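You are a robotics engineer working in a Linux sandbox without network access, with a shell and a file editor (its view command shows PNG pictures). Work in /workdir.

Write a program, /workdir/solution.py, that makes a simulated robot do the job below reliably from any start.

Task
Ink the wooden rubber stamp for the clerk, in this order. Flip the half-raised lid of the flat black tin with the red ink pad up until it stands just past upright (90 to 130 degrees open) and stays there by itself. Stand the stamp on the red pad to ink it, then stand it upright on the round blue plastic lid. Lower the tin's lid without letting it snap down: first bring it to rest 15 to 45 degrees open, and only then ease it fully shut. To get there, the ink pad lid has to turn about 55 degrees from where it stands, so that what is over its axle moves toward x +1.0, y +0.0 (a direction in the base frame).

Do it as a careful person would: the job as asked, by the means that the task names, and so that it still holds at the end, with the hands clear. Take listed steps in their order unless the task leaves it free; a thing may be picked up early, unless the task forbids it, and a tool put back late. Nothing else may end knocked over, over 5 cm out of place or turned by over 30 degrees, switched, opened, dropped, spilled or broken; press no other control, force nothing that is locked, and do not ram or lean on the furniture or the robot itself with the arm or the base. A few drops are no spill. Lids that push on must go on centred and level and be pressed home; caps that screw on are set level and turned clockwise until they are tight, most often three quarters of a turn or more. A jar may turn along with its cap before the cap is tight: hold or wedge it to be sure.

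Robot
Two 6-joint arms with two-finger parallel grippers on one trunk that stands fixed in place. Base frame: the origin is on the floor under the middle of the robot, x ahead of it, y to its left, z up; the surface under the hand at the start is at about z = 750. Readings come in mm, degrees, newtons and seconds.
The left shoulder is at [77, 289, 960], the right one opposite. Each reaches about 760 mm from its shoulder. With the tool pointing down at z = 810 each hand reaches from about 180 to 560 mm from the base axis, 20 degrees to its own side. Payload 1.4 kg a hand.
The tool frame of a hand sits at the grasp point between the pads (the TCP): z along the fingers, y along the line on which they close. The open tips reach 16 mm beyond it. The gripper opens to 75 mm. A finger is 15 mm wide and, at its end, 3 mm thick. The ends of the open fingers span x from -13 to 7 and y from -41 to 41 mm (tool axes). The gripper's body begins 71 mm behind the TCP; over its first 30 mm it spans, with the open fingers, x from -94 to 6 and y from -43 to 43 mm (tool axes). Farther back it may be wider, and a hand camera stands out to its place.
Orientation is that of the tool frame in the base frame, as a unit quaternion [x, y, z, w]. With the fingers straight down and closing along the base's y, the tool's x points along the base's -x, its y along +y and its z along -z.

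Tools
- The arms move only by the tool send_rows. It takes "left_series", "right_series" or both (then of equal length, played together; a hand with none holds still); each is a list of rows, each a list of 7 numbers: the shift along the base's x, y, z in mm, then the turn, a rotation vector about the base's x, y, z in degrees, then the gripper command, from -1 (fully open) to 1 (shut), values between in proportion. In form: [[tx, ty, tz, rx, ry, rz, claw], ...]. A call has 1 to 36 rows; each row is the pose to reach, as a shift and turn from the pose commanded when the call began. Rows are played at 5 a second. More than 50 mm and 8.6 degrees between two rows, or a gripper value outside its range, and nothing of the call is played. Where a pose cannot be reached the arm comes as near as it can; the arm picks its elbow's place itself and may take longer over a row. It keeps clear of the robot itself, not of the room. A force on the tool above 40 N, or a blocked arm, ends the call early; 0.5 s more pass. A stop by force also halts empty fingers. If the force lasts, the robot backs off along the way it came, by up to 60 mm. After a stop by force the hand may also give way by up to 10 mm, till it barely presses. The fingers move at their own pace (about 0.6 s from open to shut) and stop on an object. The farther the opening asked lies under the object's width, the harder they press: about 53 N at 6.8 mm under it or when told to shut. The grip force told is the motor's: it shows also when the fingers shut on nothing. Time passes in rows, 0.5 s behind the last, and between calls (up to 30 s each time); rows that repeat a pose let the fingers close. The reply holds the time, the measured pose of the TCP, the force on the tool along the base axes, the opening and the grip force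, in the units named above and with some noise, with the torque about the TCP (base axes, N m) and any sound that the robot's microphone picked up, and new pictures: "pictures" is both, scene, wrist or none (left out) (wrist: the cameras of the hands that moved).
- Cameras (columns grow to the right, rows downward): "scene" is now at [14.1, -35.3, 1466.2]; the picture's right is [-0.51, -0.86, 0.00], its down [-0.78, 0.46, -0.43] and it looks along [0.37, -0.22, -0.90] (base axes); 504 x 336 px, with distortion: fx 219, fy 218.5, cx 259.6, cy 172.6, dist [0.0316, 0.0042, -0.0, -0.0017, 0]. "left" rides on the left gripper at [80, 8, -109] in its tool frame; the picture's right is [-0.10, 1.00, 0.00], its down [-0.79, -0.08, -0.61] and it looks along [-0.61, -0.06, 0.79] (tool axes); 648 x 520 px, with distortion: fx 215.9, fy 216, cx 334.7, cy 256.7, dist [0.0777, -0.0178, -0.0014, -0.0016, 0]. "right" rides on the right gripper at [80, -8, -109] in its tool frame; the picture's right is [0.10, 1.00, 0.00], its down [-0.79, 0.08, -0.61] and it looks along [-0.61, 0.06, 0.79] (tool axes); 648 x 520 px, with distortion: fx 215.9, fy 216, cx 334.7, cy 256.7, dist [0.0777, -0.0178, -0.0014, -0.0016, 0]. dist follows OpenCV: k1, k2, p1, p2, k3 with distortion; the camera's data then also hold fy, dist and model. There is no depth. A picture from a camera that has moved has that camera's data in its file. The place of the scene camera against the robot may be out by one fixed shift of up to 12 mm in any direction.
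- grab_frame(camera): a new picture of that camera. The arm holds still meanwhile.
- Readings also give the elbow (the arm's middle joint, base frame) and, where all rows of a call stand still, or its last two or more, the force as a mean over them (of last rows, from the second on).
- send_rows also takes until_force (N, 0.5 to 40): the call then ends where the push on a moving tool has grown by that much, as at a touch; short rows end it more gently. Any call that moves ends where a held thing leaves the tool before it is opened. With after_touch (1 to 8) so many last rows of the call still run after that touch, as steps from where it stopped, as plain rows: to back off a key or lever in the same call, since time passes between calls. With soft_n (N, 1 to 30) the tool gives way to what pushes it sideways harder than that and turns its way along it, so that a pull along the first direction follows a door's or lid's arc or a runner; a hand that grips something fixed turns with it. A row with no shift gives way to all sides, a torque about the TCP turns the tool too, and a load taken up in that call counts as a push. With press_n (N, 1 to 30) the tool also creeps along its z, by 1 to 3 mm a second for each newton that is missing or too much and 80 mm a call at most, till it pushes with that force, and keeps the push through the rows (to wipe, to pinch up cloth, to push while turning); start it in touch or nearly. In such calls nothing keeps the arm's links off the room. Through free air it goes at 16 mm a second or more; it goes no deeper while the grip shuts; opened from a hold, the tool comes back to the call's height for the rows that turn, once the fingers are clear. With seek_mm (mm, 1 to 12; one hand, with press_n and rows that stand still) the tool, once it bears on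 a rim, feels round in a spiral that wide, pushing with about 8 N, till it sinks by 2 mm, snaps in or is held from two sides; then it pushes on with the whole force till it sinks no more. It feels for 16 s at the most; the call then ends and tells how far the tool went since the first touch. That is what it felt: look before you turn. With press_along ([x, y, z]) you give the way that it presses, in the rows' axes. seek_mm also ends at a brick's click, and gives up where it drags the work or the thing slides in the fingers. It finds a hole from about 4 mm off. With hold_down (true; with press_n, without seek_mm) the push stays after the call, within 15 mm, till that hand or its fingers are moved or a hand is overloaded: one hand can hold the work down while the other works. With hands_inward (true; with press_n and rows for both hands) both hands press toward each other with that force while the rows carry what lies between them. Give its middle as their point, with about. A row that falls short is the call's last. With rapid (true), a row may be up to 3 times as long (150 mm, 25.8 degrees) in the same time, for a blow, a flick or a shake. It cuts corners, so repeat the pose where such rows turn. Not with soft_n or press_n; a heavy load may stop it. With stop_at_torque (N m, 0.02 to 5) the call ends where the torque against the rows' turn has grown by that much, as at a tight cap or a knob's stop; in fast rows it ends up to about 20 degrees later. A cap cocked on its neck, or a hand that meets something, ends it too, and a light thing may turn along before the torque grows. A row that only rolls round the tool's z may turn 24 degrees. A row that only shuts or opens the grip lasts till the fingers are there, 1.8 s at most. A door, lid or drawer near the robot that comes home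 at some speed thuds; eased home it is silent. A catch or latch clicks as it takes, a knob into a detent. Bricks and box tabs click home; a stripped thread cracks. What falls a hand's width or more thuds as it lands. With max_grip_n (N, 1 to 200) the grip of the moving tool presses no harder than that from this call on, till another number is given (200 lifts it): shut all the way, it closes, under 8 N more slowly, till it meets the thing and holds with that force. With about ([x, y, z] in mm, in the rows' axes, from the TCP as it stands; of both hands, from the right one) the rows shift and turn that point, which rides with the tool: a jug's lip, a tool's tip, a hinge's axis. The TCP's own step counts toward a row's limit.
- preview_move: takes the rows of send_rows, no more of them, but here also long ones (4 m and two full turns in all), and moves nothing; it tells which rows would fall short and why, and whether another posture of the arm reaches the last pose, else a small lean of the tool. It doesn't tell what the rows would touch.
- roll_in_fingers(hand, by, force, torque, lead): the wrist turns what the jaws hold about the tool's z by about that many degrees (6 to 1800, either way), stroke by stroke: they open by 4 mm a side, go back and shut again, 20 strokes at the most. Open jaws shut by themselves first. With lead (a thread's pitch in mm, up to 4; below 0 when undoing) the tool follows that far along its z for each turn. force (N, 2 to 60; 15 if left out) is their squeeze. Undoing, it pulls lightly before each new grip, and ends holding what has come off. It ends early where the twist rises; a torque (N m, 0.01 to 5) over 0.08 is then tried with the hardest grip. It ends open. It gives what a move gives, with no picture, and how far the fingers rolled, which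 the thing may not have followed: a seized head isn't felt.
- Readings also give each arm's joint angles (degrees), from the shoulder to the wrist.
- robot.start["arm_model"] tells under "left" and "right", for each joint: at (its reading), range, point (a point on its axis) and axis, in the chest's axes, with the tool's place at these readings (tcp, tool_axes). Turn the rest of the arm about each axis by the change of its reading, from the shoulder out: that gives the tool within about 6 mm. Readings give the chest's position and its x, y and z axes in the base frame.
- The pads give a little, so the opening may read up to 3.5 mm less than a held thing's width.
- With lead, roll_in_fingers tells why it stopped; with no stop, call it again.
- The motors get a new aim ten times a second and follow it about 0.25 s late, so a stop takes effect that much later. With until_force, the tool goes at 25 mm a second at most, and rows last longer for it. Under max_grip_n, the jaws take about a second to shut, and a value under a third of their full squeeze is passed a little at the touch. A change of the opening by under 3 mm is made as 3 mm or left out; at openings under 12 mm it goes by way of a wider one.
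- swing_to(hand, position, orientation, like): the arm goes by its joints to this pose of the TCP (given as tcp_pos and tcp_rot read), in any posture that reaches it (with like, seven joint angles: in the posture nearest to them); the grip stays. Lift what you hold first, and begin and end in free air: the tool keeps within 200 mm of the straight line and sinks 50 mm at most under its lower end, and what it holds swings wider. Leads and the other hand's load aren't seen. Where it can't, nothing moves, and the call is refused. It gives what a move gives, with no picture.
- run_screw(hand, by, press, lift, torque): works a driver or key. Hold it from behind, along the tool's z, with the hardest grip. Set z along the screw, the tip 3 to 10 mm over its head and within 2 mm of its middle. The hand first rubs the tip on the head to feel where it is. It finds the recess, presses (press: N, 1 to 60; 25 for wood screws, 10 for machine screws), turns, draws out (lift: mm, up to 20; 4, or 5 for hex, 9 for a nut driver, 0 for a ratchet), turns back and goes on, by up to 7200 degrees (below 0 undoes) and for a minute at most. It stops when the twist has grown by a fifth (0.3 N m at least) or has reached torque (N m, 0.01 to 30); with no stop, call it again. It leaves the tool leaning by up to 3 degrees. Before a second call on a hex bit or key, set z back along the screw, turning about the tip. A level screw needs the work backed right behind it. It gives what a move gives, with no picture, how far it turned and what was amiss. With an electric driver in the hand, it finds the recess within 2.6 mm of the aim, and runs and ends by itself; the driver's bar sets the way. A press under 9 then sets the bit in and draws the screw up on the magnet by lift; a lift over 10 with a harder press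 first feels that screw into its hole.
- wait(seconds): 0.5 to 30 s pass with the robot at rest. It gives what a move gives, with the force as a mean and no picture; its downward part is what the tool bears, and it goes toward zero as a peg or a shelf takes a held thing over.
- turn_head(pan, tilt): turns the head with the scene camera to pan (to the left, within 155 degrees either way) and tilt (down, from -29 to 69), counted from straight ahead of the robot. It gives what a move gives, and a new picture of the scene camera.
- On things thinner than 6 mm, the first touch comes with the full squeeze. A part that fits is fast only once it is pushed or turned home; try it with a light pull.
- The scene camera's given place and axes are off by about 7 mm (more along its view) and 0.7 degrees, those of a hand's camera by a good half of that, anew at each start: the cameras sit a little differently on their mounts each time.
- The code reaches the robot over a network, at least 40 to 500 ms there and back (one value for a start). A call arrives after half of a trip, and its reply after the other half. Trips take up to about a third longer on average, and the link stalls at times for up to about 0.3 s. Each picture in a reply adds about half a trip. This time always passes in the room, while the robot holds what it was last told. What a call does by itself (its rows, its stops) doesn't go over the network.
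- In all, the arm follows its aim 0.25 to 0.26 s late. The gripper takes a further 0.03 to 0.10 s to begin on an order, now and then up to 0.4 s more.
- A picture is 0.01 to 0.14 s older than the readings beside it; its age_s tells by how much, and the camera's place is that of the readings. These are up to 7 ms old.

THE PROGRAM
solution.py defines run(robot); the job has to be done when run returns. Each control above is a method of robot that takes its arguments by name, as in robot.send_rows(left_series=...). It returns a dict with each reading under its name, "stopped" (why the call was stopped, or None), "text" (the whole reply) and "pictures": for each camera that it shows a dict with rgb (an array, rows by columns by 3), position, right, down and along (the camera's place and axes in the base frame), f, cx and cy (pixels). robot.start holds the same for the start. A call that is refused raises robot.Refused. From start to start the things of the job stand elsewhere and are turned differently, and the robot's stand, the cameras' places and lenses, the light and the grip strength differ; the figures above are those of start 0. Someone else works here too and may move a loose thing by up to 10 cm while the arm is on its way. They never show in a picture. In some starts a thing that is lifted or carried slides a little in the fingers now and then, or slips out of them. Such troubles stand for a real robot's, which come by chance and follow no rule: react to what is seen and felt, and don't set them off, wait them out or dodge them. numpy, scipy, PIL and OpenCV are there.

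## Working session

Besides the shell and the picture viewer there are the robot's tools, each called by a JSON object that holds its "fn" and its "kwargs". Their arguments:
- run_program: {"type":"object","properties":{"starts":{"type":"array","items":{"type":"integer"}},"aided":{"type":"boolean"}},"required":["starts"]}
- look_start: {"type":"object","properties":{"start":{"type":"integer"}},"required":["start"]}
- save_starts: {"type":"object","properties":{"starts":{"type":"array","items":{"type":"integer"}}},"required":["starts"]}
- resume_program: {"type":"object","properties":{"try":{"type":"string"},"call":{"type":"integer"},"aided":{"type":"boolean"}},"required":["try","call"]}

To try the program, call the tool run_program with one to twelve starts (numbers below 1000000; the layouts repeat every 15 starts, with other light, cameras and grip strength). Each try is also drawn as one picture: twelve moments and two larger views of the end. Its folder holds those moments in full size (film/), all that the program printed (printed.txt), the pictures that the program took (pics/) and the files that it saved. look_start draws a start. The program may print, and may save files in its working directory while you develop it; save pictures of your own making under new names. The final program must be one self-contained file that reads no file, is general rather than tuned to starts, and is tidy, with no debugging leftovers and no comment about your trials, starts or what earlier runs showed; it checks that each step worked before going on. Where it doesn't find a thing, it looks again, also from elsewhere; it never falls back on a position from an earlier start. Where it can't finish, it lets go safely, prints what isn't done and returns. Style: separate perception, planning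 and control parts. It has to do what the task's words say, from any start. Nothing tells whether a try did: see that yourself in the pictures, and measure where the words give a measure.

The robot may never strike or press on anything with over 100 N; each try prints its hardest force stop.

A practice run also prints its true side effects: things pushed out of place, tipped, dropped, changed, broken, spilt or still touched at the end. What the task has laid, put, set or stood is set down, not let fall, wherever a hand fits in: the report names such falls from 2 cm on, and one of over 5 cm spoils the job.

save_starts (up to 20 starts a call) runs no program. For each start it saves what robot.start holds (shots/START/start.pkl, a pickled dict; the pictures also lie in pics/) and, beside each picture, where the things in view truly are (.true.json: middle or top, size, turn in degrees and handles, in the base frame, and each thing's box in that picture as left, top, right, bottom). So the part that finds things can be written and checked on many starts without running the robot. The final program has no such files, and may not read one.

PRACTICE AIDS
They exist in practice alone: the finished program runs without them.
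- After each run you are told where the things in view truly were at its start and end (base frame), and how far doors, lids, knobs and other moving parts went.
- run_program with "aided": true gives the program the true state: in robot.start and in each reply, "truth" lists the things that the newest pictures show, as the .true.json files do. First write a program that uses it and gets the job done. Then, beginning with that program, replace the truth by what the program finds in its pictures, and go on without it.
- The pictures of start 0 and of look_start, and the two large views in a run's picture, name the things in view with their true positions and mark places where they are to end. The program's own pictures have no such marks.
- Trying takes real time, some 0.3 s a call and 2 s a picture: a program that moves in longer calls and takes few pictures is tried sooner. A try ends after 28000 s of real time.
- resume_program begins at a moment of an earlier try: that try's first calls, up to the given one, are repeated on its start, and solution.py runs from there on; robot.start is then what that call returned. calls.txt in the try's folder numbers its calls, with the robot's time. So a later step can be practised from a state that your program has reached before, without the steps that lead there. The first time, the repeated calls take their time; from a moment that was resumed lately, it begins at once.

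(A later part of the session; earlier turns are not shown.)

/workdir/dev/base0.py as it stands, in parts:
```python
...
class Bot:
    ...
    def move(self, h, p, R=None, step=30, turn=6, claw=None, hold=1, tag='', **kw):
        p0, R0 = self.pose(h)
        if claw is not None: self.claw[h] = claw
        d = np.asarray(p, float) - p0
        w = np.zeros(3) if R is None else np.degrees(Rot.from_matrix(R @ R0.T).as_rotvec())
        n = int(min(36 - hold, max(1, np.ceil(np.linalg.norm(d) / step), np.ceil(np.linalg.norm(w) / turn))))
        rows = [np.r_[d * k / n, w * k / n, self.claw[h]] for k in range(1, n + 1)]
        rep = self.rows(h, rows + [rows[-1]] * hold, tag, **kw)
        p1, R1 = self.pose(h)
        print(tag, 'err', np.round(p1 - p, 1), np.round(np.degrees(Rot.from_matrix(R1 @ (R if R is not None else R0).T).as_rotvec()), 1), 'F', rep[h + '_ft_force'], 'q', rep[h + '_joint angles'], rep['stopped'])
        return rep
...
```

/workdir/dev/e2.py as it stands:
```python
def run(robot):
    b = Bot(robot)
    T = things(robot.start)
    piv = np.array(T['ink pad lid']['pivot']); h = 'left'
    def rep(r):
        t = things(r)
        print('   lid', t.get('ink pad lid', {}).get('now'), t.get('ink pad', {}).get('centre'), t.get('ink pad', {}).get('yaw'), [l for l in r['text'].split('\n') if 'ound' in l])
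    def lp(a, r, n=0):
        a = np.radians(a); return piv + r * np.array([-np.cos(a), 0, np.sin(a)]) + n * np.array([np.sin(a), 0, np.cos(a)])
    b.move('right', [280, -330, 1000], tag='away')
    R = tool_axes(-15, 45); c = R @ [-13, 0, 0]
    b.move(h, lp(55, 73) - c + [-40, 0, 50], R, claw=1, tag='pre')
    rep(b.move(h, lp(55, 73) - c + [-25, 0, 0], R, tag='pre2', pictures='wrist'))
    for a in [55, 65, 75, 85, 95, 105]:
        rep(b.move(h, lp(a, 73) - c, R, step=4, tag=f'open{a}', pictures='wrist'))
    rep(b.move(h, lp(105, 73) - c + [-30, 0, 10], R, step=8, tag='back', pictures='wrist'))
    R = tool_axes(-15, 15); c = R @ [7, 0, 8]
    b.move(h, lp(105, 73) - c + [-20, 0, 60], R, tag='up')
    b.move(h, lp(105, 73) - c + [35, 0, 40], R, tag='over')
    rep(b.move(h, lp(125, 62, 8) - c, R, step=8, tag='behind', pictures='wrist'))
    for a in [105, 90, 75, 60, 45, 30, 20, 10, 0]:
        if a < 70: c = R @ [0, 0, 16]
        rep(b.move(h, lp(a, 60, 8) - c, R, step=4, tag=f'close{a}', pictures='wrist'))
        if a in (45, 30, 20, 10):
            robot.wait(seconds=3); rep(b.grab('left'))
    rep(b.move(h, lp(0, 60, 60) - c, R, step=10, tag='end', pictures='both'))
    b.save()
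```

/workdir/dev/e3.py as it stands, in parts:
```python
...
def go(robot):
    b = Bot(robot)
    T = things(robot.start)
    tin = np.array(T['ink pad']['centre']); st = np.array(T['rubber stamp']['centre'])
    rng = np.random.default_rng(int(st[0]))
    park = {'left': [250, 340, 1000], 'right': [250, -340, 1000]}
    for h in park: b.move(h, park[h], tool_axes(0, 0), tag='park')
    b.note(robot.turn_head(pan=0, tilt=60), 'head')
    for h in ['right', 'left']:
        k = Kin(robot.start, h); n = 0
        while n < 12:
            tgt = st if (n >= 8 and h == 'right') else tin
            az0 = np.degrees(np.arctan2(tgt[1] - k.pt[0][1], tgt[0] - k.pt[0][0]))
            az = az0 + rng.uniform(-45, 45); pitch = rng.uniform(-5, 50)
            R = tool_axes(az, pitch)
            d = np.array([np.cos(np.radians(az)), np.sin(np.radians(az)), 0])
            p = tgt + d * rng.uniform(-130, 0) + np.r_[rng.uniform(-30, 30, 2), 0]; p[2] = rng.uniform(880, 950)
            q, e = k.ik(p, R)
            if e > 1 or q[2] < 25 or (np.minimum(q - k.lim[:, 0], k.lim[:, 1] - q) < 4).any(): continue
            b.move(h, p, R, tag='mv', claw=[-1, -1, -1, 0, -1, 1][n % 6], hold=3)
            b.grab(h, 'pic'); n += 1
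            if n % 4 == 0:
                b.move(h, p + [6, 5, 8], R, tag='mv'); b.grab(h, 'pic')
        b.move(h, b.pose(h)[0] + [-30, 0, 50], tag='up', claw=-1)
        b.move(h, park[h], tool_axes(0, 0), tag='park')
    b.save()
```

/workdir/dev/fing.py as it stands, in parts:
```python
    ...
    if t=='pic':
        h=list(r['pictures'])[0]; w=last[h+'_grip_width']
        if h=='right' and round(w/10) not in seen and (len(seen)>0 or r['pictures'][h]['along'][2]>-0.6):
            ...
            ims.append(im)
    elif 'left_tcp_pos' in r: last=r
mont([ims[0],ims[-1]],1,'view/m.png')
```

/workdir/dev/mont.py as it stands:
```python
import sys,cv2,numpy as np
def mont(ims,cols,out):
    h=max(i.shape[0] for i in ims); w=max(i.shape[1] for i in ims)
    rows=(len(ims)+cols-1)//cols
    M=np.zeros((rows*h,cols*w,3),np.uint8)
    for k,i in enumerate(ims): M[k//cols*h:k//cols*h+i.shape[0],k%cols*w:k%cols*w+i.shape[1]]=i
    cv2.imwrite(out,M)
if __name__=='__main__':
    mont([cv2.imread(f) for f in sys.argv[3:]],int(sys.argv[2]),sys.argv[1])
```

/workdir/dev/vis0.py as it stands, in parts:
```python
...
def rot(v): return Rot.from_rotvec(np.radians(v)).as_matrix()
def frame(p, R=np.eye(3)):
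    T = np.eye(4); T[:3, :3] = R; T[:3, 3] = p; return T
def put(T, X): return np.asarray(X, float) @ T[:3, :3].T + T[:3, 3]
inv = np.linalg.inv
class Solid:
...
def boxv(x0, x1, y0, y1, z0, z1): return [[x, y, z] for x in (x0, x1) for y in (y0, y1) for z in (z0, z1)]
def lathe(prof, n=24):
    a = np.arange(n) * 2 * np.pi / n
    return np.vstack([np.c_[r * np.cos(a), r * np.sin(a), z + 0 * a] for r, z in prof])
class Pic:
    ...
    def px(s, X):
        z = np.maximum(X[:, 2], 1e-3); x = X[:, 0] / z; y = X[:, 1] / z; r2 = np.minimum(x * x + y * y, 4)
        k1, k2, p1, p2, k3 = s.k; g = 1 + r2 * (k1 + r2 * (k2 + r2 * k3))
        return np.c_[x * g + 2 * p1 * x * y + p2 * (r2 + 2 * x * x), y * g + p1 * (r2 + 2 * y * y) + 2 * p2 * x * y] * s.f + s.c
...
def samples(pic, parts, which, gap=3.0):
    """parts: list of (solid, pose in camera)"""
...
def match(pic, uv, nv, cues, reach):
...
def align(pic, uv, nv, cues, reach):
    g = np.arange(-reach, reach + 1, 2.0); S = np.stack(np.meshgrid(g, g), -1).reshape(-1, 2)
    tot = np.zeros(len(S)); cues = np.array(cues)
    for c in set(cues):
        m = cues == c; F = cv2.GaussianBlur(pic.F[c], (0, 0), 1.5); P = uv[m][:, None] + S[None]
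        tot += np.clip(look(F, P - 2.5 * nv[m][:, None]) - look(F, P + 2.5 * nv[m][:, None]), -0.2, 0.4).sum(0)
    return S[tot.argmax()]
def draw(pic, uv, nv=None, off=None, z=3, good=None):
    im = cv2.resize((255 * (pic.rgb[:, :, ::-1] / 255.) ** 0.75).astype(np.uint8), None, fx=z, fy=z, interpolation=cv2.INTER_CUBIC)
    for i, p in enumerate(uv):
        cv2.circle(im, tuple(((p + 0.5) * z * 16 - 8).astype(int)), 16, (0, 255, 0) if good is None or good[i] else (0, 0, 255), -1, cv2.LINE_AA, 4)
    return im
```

View /workdir/view/m.png

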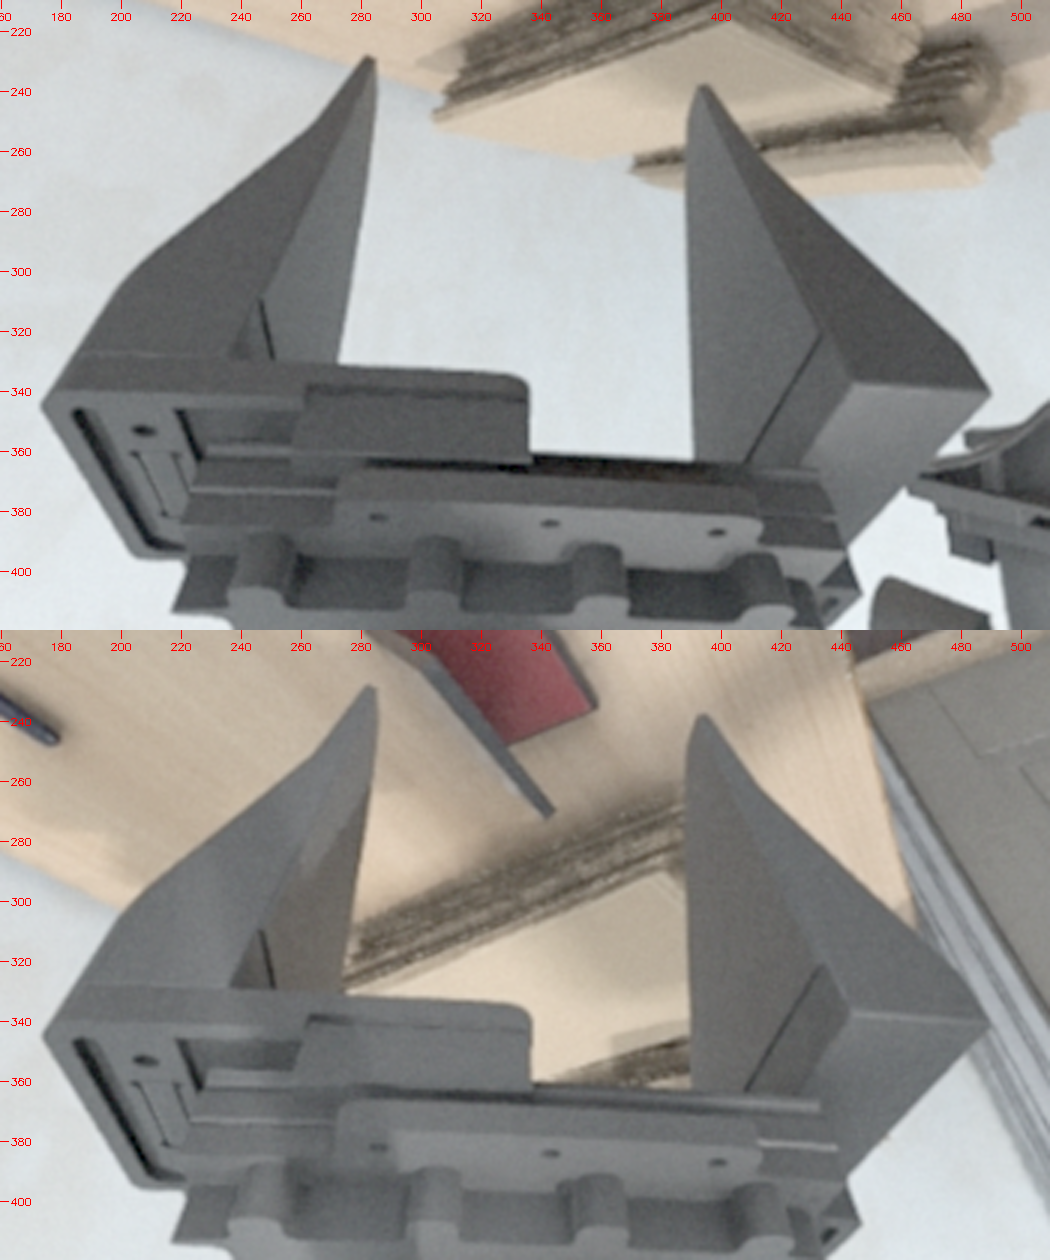

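```bash
cd /workdir; cat > dev/fing2.py <<'E'
import pickle,numpy as np,cv2,sys
sys.path.insert(0,'dev')
from vis0 import *
np.set_printoptions(precision=1,suppress=True,linewidth=150)
Ms={'left':[],'right':[]}
for s in range(15):
    d=pickle.load(open(f'shots/{s}/start.pkl','rb'))
    for h in Ms:
        p=Pic(d['pictures'][h]); Tt=frame(d[h+'_tcp_pos'],Rot.from_quat(d[h+'_tcp_rot']).as_matrix()); M=inv(Tt)@p.T; Ms[h].append(M)
        if s<6: print(s,h,M[:3,3],Rot.from_matrix(M[:3,:3]).as_euler('xyz',degrees=True),p.f,p.c,p.k.round(3).tolist(),p.rgb.shape, d['pictures']['scene']['f'])
d=pickle.load(open(f'shots/0/start.pkl','rb')); p=Pic(d['pictures']['right']); M=Ms['right'][0]
K=np.array([[p.f[0],0,p.c[0]],[0,p.f[1],p.c[1]],[0,0,1]])
def bp(uv,ax,val):
    x=cv2.undistortPoints(np.array([[uv]],float),K,p.k)[0,0]; D=M[:3,:3]@np.r_[x,1]; o=M[:3,3]
    return o+D*(val-o[ax])/D[ax]
for uv in [(284,229),(285.5,240),(283,270),(273,330),(262,277),(236,328)]: print('L in',uv,bp(uv,1,-37.5))
for uv in [(393,238),(389,252),(389,300),(391,362),(415,280),(443,337),(420,366)]: print('R in',uv,bp(uv,1,37.5))
for uv in [(281,229),(263,252),(203,300),(174,344)]: print('L out',uv,bp(uv,0,6))
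for uv in [(396,238),(412,264),(480,324),(490,341)]: print('R out',uv,bp(uv,0,6))
E
python3 dev/fing2.py
```

```text
0 left [  80.7    7.7 -108.7] [-37.9   0.   95.7] [215.9 216. ] [334.7 256.7] [0.078, -0.018, -0.001, -0.002, 0.0] (520, 648, 3) 219.0
0 right [  79.9   -8.3 -109.1] [-37.8   0.   84.5] [215.9 216. ] [334.7 256.7] [0.078, -0.018, -0.001, -0.002, 0.0] (520, 648, 3) 219.0
1 left [  80.3    7.4 -109. ] [-37.7  -0.   95.6] [215.9 216. ] [334.7 256.7] [0.078, -0.018, -0.001, -0.002, 0.0] (520, 648, 3) 198.2
1 right [  79.7   -8.2 -109. ] [-37.8   0.   84.4] [215.9 216. ] [334.7 256.7] [0.078, -0.018, -0.001, -0.002, 0.0] (520, 648, 3) 198.2
2 left [  80.     7.1 -108.5] [-37.7  -0.   95.6] [215.9 216. ] [334.7 256.7] [0.078, -0.018, -0.001, -0.002, 0.0] (520, 648, 3) 270.1
2 right [  79.2   -7.7 -109. ] [-37.7   0.   84.4] [215.9 216. ] [334.7 256.7] [0.078, -0.018, -0.001, -0.002, 0.0] (520, 648, 3) 270.1
3 left [  80.1    8.5 -108.5] [-37.7   0.1  95.6] [215.9 216. ] [334.7 256.7] [0.078, -0.018, -0.001, -0.002, 0.0] (520, 648, 3) 228.7
3 right [  80.8   -7.5 -108.9] [-37.8   0.1  84.5] [215.9 216. ] [334.7 256.7] [0.078, -0.018, -0.001, -0.002, 0.0] (520, 648, 3) 228.7
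4 left [  79.8    7.6 -108.8] [-37.8  -0.   95.6] [215.9 216. ] [334.7 256.7] [0.078, -0.018, -0.001, -0.002, 0.0] (520, 648, 3) 221.4
4 right [  80.1   -7.2 -108.8] [-37.7  -0.   84.5] [215.9 216. ] [334.7 256.7] [0.078, -0.018, -0.001, -0.002, 0.0] (520, 648, 3) 221.4
5 left [  79.6    7.4 -108.4] [-37.7  -0.1  95.5] [215.9 216. ] [334.7 256.7] [0.078, -0.018, -0.001, -0.002, 0.0] (520, 648, 3) 255.9
5 right [  80.    -7.  -108.9] [-37.7  -0.1  84.3] [215.9 216. ] [334.7 256.7] [0.078, -0.018, -0.001, -0.002, 0.0] (520, 648, 3) 255.9
L in (284, 229) [ -5.1 -37.5  29.6]
L in (285.5, 240) [-16.8 -37.5  32.7]
L in (283, 270) [-34.6 -37.5  17.5]
L in (273, 330) [-54.  -37.5 -22. ]
L in (262, 277) [  1.4 -37.5 -28.6]
L in (236, 328) [  6.7 -37.5 -61.3]
R in (393, 238) [ 5.9 37.5 11.6]
R in (389, 252) [-5.1 37.5 10.9]
R in (389, 300) [-25.6  37.5 -14.3]
R in (391, 362) [-46.1  37.5 -44. ]
R in (415, 280) [ 10.3  37.5 -32.6]
R in (443, 337) [ 12.1  37.5 -63.8]
R in (420, 366) [-11.9  37.5 -62.6]
L out (281, 229) [  6.  -35.5  11.2]
L out (263, 252) [  6.  -40.3 -14. ]
L out (203, 300) [  6.  -54.8 -48.7]
L out (174, 344) [  6.  -54.9 -67.5]
R out (396, 238) [ 6.  39.5 11.7]
R out (412, 264) [  6.   42.6 -14.8]
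R out (480, 324) [  6.   60.4 -52.2]
R out (490, 341) [  6.   60.1 -59.9]
```

```bash
cd /workdir; cat > dev/fing3.py <<'E'
import pickle,numpy as np,cv2,sys
sys.path.insert(0,'dev')
from vis0 import *
from mont import mont
from scipy.sparse import lil_matrix
np.set_printoptions(precision=1,suppress=True,linewidth=150)
def MOUNT(h):
    s=1 if h=='left' else -1
    return frame([80,7.7*s,-108.8],Rot.from_euler('xyz',[-37.75,0,90+5.55*s],degrees=True).as_matrix())
data=[];cams={}
for s in range(15):
    d=pickle.load(open(f'shots/{s}/start.pkl','rb'))
    for h in('left','right'):
        cams[s,h]=len(cams); data.append((cams[s,h],h,d[h+'_grip_width'],Pic(d['pictures'][h])))
for s in [0,3,5,6,11]:
    for t,r in pickle.load(open(f'runs/004_start{s}/log.pkl','rb')):
        if t=='pic':
            h=list(r['pictures'])[0]; w=last[h+'_grip_width']
            if w<60 and sum(1 for d in data if d[0]==cams[s,h] and abs(d[2]-w)<5)<1: data.append((cams[s,h],h,w,Pic(r['pictures'][h])))
        elif 'left_tcp_pos' in r: last=r
# sections: front x,z,thick, back x,z,thick
S0=np.array([[6,11,2,-6,15,2],[6,-14,4,-24,-4,4],[6,-50,20,-50,-36,18],[6,-65,20,-66,-65,20]],float)
def verts(S,sg,w):
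    sec=[[[x,sg*(w/2+y),z] for x,z,t in (s[:3],s[3:]) for y in (0,t)] for s in S]
    return [np.array(sec[i]+sec[i+1]) for i in range(3)]
x=np.r_[S0.ravel(),np.zeros(6*len(cams))]
def camT(x,c,h): o=x[24+6*c:30+6*c]; M=MOUNT(h); return inv(frame(M[:3,3]+o[:3],rot(o[3:])@M[:3,:3]))
for it,reach in enumerate([10,7,4,3,2,2]):
    obs=[]
    for c,h,w,p in data:
        T=camT(x,c,h); V=verts(x[:24].reshape(4,6),1,w)+verts(x[:24].reshape(4,6),-1,w)
        parts=[(Solid(v,'grip'),T) for v in V]
        sm=[q for q in samples(p,parts,[0,1,3,4],2.0) if q[4][1]<318]
        uv=np.array([q[4] for q in sm]);nv=np.array([q[5] for q in sm])
        off,st=match(p,uv,nv,['dark']*len(sm),reach); ok=st>0.15
        obs.append((np.array([q[:4] for q in sm])[ok],(uv+off[:,None]*nv)[ok],nv[ok]))
    def res(x):
        out=[]
        for (c,h,w,p),(I,uv,nv) in zip(data,obs):
            V=np.array(verts(x[:24].reshape(4,6),1,w)+verts(x[:24].reshape(4,6),-1,w)); k,i,j=I[:,:3].astype(int).T; t=I[:,3:]
            X=V[k,i]*(1-t)+V[k,j]*t
            r=((p.px(put(camT(x,c,h),X))-uv)*nv).sum(1)
            out.append(np.sign(r)*np.sqrt(np.log1p((r/0.8)**2))*0.8)
        return np.r_[np.concatenate(out),(x[:24]-S0.ravel())/3,(x[24:].reshape(-1,6)/[2.3,2.3,2.3,.25,.25,.25]).ravel()]
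    n=len(res(x)); sp=lil_matrix((n,len(x))); a=0
    for (c,*_),o in zip(data,obs): sp[a:a+len(o[0]),:24]=1; sp[a:a+len(o[0]),24+6*c:30+6*c]=1; a+=len(o[0])
    for i in range(len(x)): sp[a+i,i]=1
    r=least_squares(res,x,jac_sparsity=sp,max_nfev=12); x=r.x; print(it,np.sqrt(np.mean(r.fun[:a]**2)),a)
print(x[:24].reshape(4,6)); O=x[24:].reshape(-1,6); print(O.mean(0),O.std(0)); print(O[:12])
pickle.dump((x,cams),open('dev/fing.pkl','wb'))
ims=[]
for c,h,w,p in [data[i] for i in (0,3,30,31)]:
    T=camT(x,c,h); V=verts(x[:24].reshape(4,6),1,w)+verts(x[:24].reshape(4,6),-1,w)
    sm=samples(p,[(Solid(v,'grip'),T) for v in V],range(6),3.0)
    ims.append(draw(p,[q[4] for q in sm])[630:1080,500:1500])
mont(ims,2,'view/m.png')
E
time python3 dev/fing3.py
```

```text
0 0.5292580011230555 7339
1 0.4564840944733434 8411
2 0.3894744573836216 8292
3 0.36602589201320457 8126
4 0.3394721444327223 8059
5 0.33651957227936835 7841
[[  6.9  14.3   2.4  -4.2  16.    2. ]
 [  8.5 -13.2   5.9 -17.4   1.    4. ]
 [  8.9 -50.4  20.9 -43.1 -40.3  18. ]
 [  6.  -65.   20.  -66.  -65.   20. ]]
[-0.4 -0.2 -0.1 -0.1 -0.  -0. ] [3.8 2.5 4.6 0.3 0.1 0.2]
[[ 4.3 -0.5 -0.2  0.  -0.1 -0.2]
 [ 4.7 -2.5 -5.2  0.2  0.1  0. ]
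 [-5.3  0.1  6.6 -0.4 -0.2  0.2]
 [ 3.4  1.6 -7.  -0.1 -0.1 -0. ]
 [-4.1  0.9  3.6  0.2 -0.1 -0.1]
 [-0.6  1.  -2.4  0.1  0.  -0.1]
 [ 2.1 -1.8 -0.1 -0.4  0.   0.2]
 [-7.2  1.3  6.5 -0.4  0.1 -0.4]
 [-6.3  0.   7.1 -0.  -0.3  0. ]
 [-1.8 -1.   0.4  0.2  0.  -0.2]
 [ 0.4  1.  -3.3 -0.5 -0.2  0. ]
 [-1.7  1.9  2.9 -0.1  0.3 -0.3]]
real	0m23.413s
user	0m21.207s
sys	0m0.833s
```

View /workdir/view/m.png

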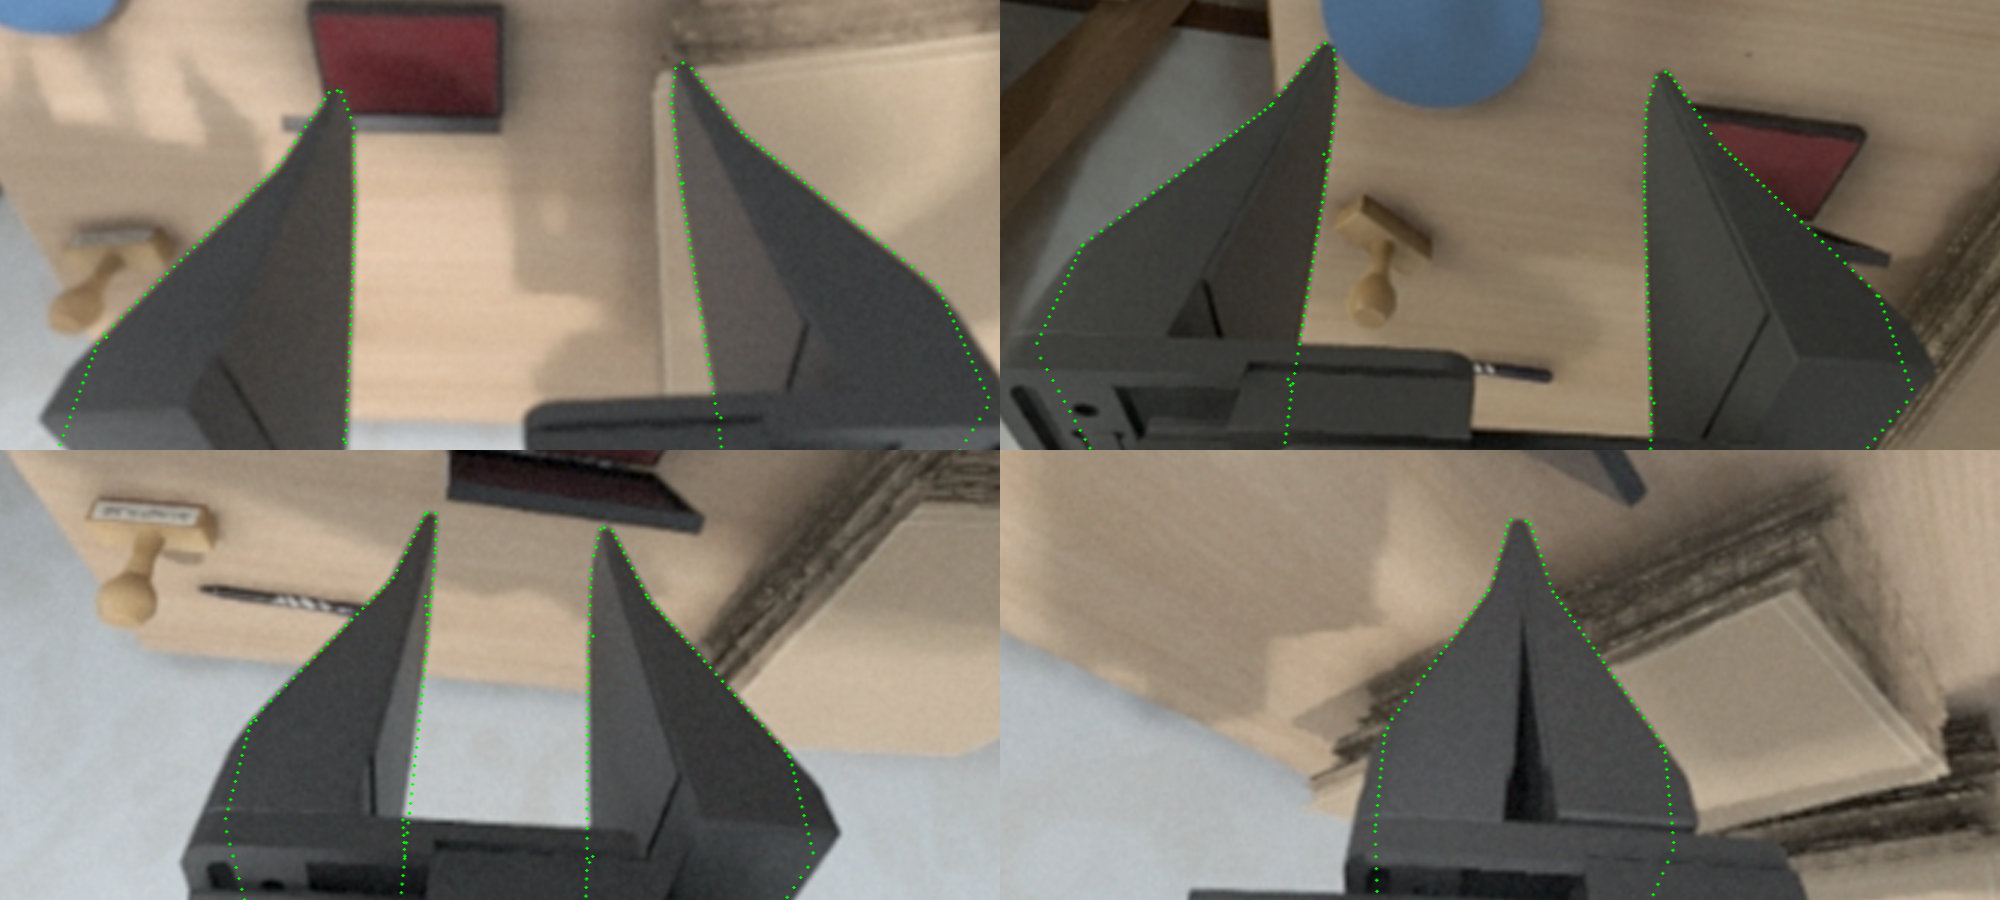

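```bash
cd /workdir; cat > dev/shape.py <<'E'
import pickle,numpy as np,cv2,sys
sys.path.insert(0,'dev')
from vis0 import *
from mont import mont
from scipy.sparse import lil_matrix
np.set_printoptions(precision=2,suppress=True,linewidth=150)
def MOUNT(h):
    s=1 if h=='left' else -1
    return frame([80,7.7*s,-108.8],Rot.from_euler('xyz',[-37.75,0,90+5.55*s],degrees=True).as_matrix())
xf,cams=pickle.load(open('dev/fing.pkl','rb'))
def mountT(s,h): o=xf[24+6*cams[s,h]:30+6*cams[s,h]]; M=MOUNT(h); return frame(M[:3,3]+o[:3],rot(o[3:])@M[:3,:3])
FS=np.array([[7,14.3,2.4,-4.2,16,2],[8.5,-13.2,5.9,-17.4,1,4],[8.9,-50.4,21,-43,-40.3,18],[9,-68,26,-66,-68,26]])
def fverts(sg,w):
    sec=[[[x,sg*(w/2+y),z] for x,z,t in (s[:3],s[3:]) for y in (0,t)] for s in FS]
    return [np.array(sec[i]+sec[i+1]) for i in range(3)]
P0=dict(bx=36,by=55,bz=12,px=31,py=50,pz=14,l0=1,l1=73,ly=55,n0=0.5,n1=8,br0=56,br1=56,bh=11,sx=30,sy=13,sz=3,kx=32,ky=15,kz=22,r0=8,r1=6.5,z1=36,r2=8,z2=52,r3=14,z3=68,r4=9,z4=76,r5=1,z5=78)
names=list(P0); p0=np.array([P0[k] for k in names],float)
def shapes(v):
    g=dict(zip(names,v)); globals().update(g)
    return [('tin','tin',boxv(-bx,bx,-by,by,0,bz)),('tin','pad',boxv(-px,px,-py,py,bz,pz)),('lid','tin',boxv(-l1,-l0,-ly,ly,n0,n1)),('blue','blue',lathe([(br0,0),(br1,bh)],48)),
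      ('stamp','sole',boxv(-sx,sx,-sy,sy,0,sz)),('stamp','wood',boxv(-kx,kx,-ky,ky,sz,kz)),('stamp','wood',lathe([(r0,kz),(r1,z1)])),('stamp','wood',lathe([(r1,z1),(r2,z2)])),('stamp','wood',lathe([(r2,z2),(r3,z3)])),('stamp','wood',lathe([(r3,z3),(r4,z4)])),('stamp','wood',lathe([(r4,z4),(r5,z5)]))]
data=[]
for s in [0,3,5,6,11]:
    L=pickle.load(open(f'runs/004_start{s}/log.pkl','rb'))
    tr={t['name']:t for t in L[0][1]['truth']}
    W={'tin':frame(tr['ink pad']['centre'][:2]+[750]),'lid':frame(tr['ink pad lid']['pivot'],rot([0,54.9,0])),'blue':frame(tr['tub lid']['centre'][:2]+[750]),'stamp':frame(tr['rubber stamp']['centre'][:2]+[750],rot([0,0,tr['rubber stamp']['yaw']]))}
    for t,r in L:
        if t=='pic':
            h=list(r['pictures'])[0]; p=Pic(r['pictures'][h]); w=last[h+'_grip_width']; M=mountT(s,h)
            tool=p.T@inv(MOUNT(h))
            grip=[(Solid(v,'grip'),inv(M)) for v in fverts(1,w+2)+fverts(-1,w+2)+[boxv(-94,9,-65,65,-100,-60)]]
            data.append(dict(s=s,h=h,p=p,W=W,M=M,tool=tool,grip=grip,x=np.zeros(6),q=last[h+'_joint angles'],F=last[h+'_ft_force'],start=L[0][1]))
        elif 'left_tcp_pos' in r: last=r
def cam(d,x): return frame(d['tool'][:3,3]+x[:3],rot(x[3:])@d['tool'][:3,:3])@d['M']
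def rho(r,c): return np.sign(r)*np.sqrt(np.log1p((r/c)**2))*c
def getobs(d,sol,reach,shift=False,objs=None):
    p=d['p']; C=inv(cam(d,d['x'])); parts=[(s,C@d['W'][o]) for o,s in sol]+d['grip']
    sm=samples(p,parts,[k for k in range(len(sol)) if objs is None or sol[k][0] in objs],2.5)
    if len(sm)<10: return None
    uv=np.array([q[4] for q in sm]);nv=np.array([q[5] for q in sm]); cues=[q[6] for q in sm]
    if shift: uv=uv+align(p,uv,nv,cues,36)
    off,st=match(p,uv,nv,cues,reach); ok=st>0.12
    d['draw']=(uv,ok&(np.abs(off)<1.5))
    return np.array([q[:4] for q in sm])[ok],(uv+off[:,None]*nv)[ok],nv[ok]
def pts(d,V,obs):
    I=obs[0]; k,i,j=I[:,:3].astype(int).T; t=I[:,3:]; X=V[k,i]*(1-t)+V[k,j]*t
    Ws=np.array([d['W'][o] for o in owner])[k]; return np.einsum('nij,nj->ni',Ws[:,:3,:3],X)+Ws[:,:3,3]
def VV(v):
    V=np.zeros((11,96,3))
    for k,(_,_,a) in enumerate(shapes(v)): V[k,:len(a)]=a
    return V
owner=[o for o,_,_ in shapes(p0)]
def resid(d,x,X,obs): return ((d['p'].px(put(inv(cam(d,x)),X))-obs[1])*obs[2]).sum(1)
PR=np.array([6,6,6,4,4,4.])
def fit(d,sol,V,sched):
    for reach,shift,objs in sched:
        obs=getobs(d,sol,reach,shift,objs); d['obs']=obs
        if obs is None or len(obs[0])<10: d['obs']=None; continue
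        X=pts(d,V,obs); c=max(0.8,reach/3)
        r=least_squares(lambda x:np.r_[rho(resid(d,x,X,obs),c)/c/2,x/PR],d['x'],max_nfev=8); d['x']=r.x; d['cov']=inv(r.jac.T@r.jac)
v=p0.copy()
for rnd in range(4):
    sol=[(o,Solid(a,l)) for o,l,a in shapes(v)]; V=VV(v)
    for d in data:
        fit(d,sol,V,([(6,True,('tin','lid')),(5,False,('tin','lid')),(14,False,('tin','lid','blue')),(7,False,None),(4,False,None)] if rnd==0 else [])+[(3,False,None),(2,False,None)])
    good=[d for d in data if d['obs'] is not None and d['draw'][1].mean()>0.6]
    n=len(v); x=np.r_[v,np.concatenate([d['x'] for d in good])]
    def res(x):
        V=VV(x[:n]); return np.r_[np.concatenate([np.r_[rho(resid(d,x[n+6*i:n+6*i+6],pts(d,V,d['obs']),d['obs']),0.8),x[n+6*i:n+6*i+6]/PR] for i,d in enumerate(good)]),(x[:n]-p0)/2]
    m=len(res(x)); sp=lil_matrix((m,len(x))); a=0
    for i,d in enumerate(good): k=len(d['obs'][0])+6; sp[a:a+k,:n]=1; sp[a:a+k,n+6*i:n+6*i+6]=1; a+=k
    for i in range(n): sp[a+i,i]=1
    r=least_squares(res,x,jac_sparsity=sp,max_nfev=8,x_scale='jac'); v=r.x[:n]
    for i,d in enumerate(good): d['x']=r.x[n+6*i:n+6*i+6]
    print(rnd,len(good),len(data),np.sqrt(np.mean(r.fun**2)),{k:round(float(a),1) for k,a in zip(names,v)})
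pickle.dump([{k:d[k] for k in ('s','h','tool','x','q','F','cov')}|{'fr':d['draw'][1].mean(),'n':len(d['draw'][1])} for d in data if 'cov' in d],open('dev/poses.pkl','wb'))
mont([draw(d['p'],d['draw'][0],z=2,good=d['draw'][1])[100:700,200:1150] for d in data[3::25]],2,'view/m.png')
E
time python3 dev/shape.py
```

```text
0 144 150 0.43303617624740287 {'bx': 35.3, 'by': 54.1, 'bz': 12.0, 'px': 30.9, 'py': 50.0, 'pz': 14.8, 'l0': 0.8, 'l1': 72.6, 'ly': 54.7, 'n0': 0.4, 'n1': 8.7, 'br0': 55.7, 'br1': 55.7, 'bh': 10.6, 'sx': 30.0, 'sy': 11.8, 'sz': 1.6, 'kx': 31.3, 'ky': 12.8, 'kz': 19.3, 'r0': 8.1, 'r1': 5.6, 'z1': 35.1, 'r2': 8.8, 'z2': 49.0, 'r3': 15.1, 'z3': 64.5, 'r4': 10.3, 'z4': 75.0, 'r5': 0.6, 'z5': 76.6}
1 145 150 0.4332447078324042 {'bx': 35.4, 'by': 54.1, 'bz': 12.0, 'px': 31.0, 'py': 50.0, 'pz': 14.9, 'l0': 0.8, 'l1': 72.6, 'ly': 54.7, 'n0': 0.4, 'n1': 8.6, 'br0': 55.7, 'br1': 55.7, 'bh': 10.5, 'sx': 29.8, 'sy': 11.6, 'sz': 1.6, 'kx': 31.4, 'ky': 12.3, 'kz': 19.2, 'r0': 8.1, 'r1': 5.7, 'z1': 34.6, 'r2': 8.5, 'z2': 48.3, 'r3': 15.4, 'z3': 62.8, 'r4': 10.7, 'z4': 74.8, 'r5': 1.0, 'z5': 78.0}
2 146 150 0.43889957788345924 {'bx': 35.4, 'by': 54.1, 'bz': 12.0, 'px': 31.0, 'py': 50.0, 'pz': 14.9, 'l0': 0.8, 'l1': 72.7, 'ly': 54.7, 'n0': 0.4, 'n1': 8.6, 'br0': 55.7, 'br1': 55.7, 'bh': 10.5, 'sx': 29.9, 'sy': 11.4, 'sz': 1.7, 'kx': 31.4, 'ky': 12.2, 'kz': 19.2, 'r0': 8.0, 'r1': 5.8, 'z1': 34.0, 'r2': 7.9, 'z2': 47.5, 'r3': 15.3, 'z3': 61.4, 'r4': 11.0, 'z4': 74.5, 'r5': 0.9, 'z5': 77.7}
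3 146 150 0.44071149349317784 {'bx': 35.4, 'by': 54.1, 'bz': 12.0, 'px': 31.0, 'py': 50.0, 'pz': 14.9, 'l0': 0.8, 'l1': 72.7, 'ly': 54.7, 'n0': 0.4, 'n1': 8.6, 'br0': 55.7, 'br1': 55.7, 'bh': 10.5, 'sx': 30.2, 'sy': 11.4, 'sz': 1.7, 'kx': 31.4, 'ky': 12.2, 'kz': 19.2, 'r0': 8.0, 'r1': 5.9, 'z1': 33.2, 'r2': 7.5, 'z2': 47.1, 'r3': 15.2, 'z3': 60.3, 'r4': 11.3, 'z4': 74.3, 'r5': 0.8, 'z5': 77.4}
real	1m42.371s
user	2m0.326s
sys	0m2.602s
```

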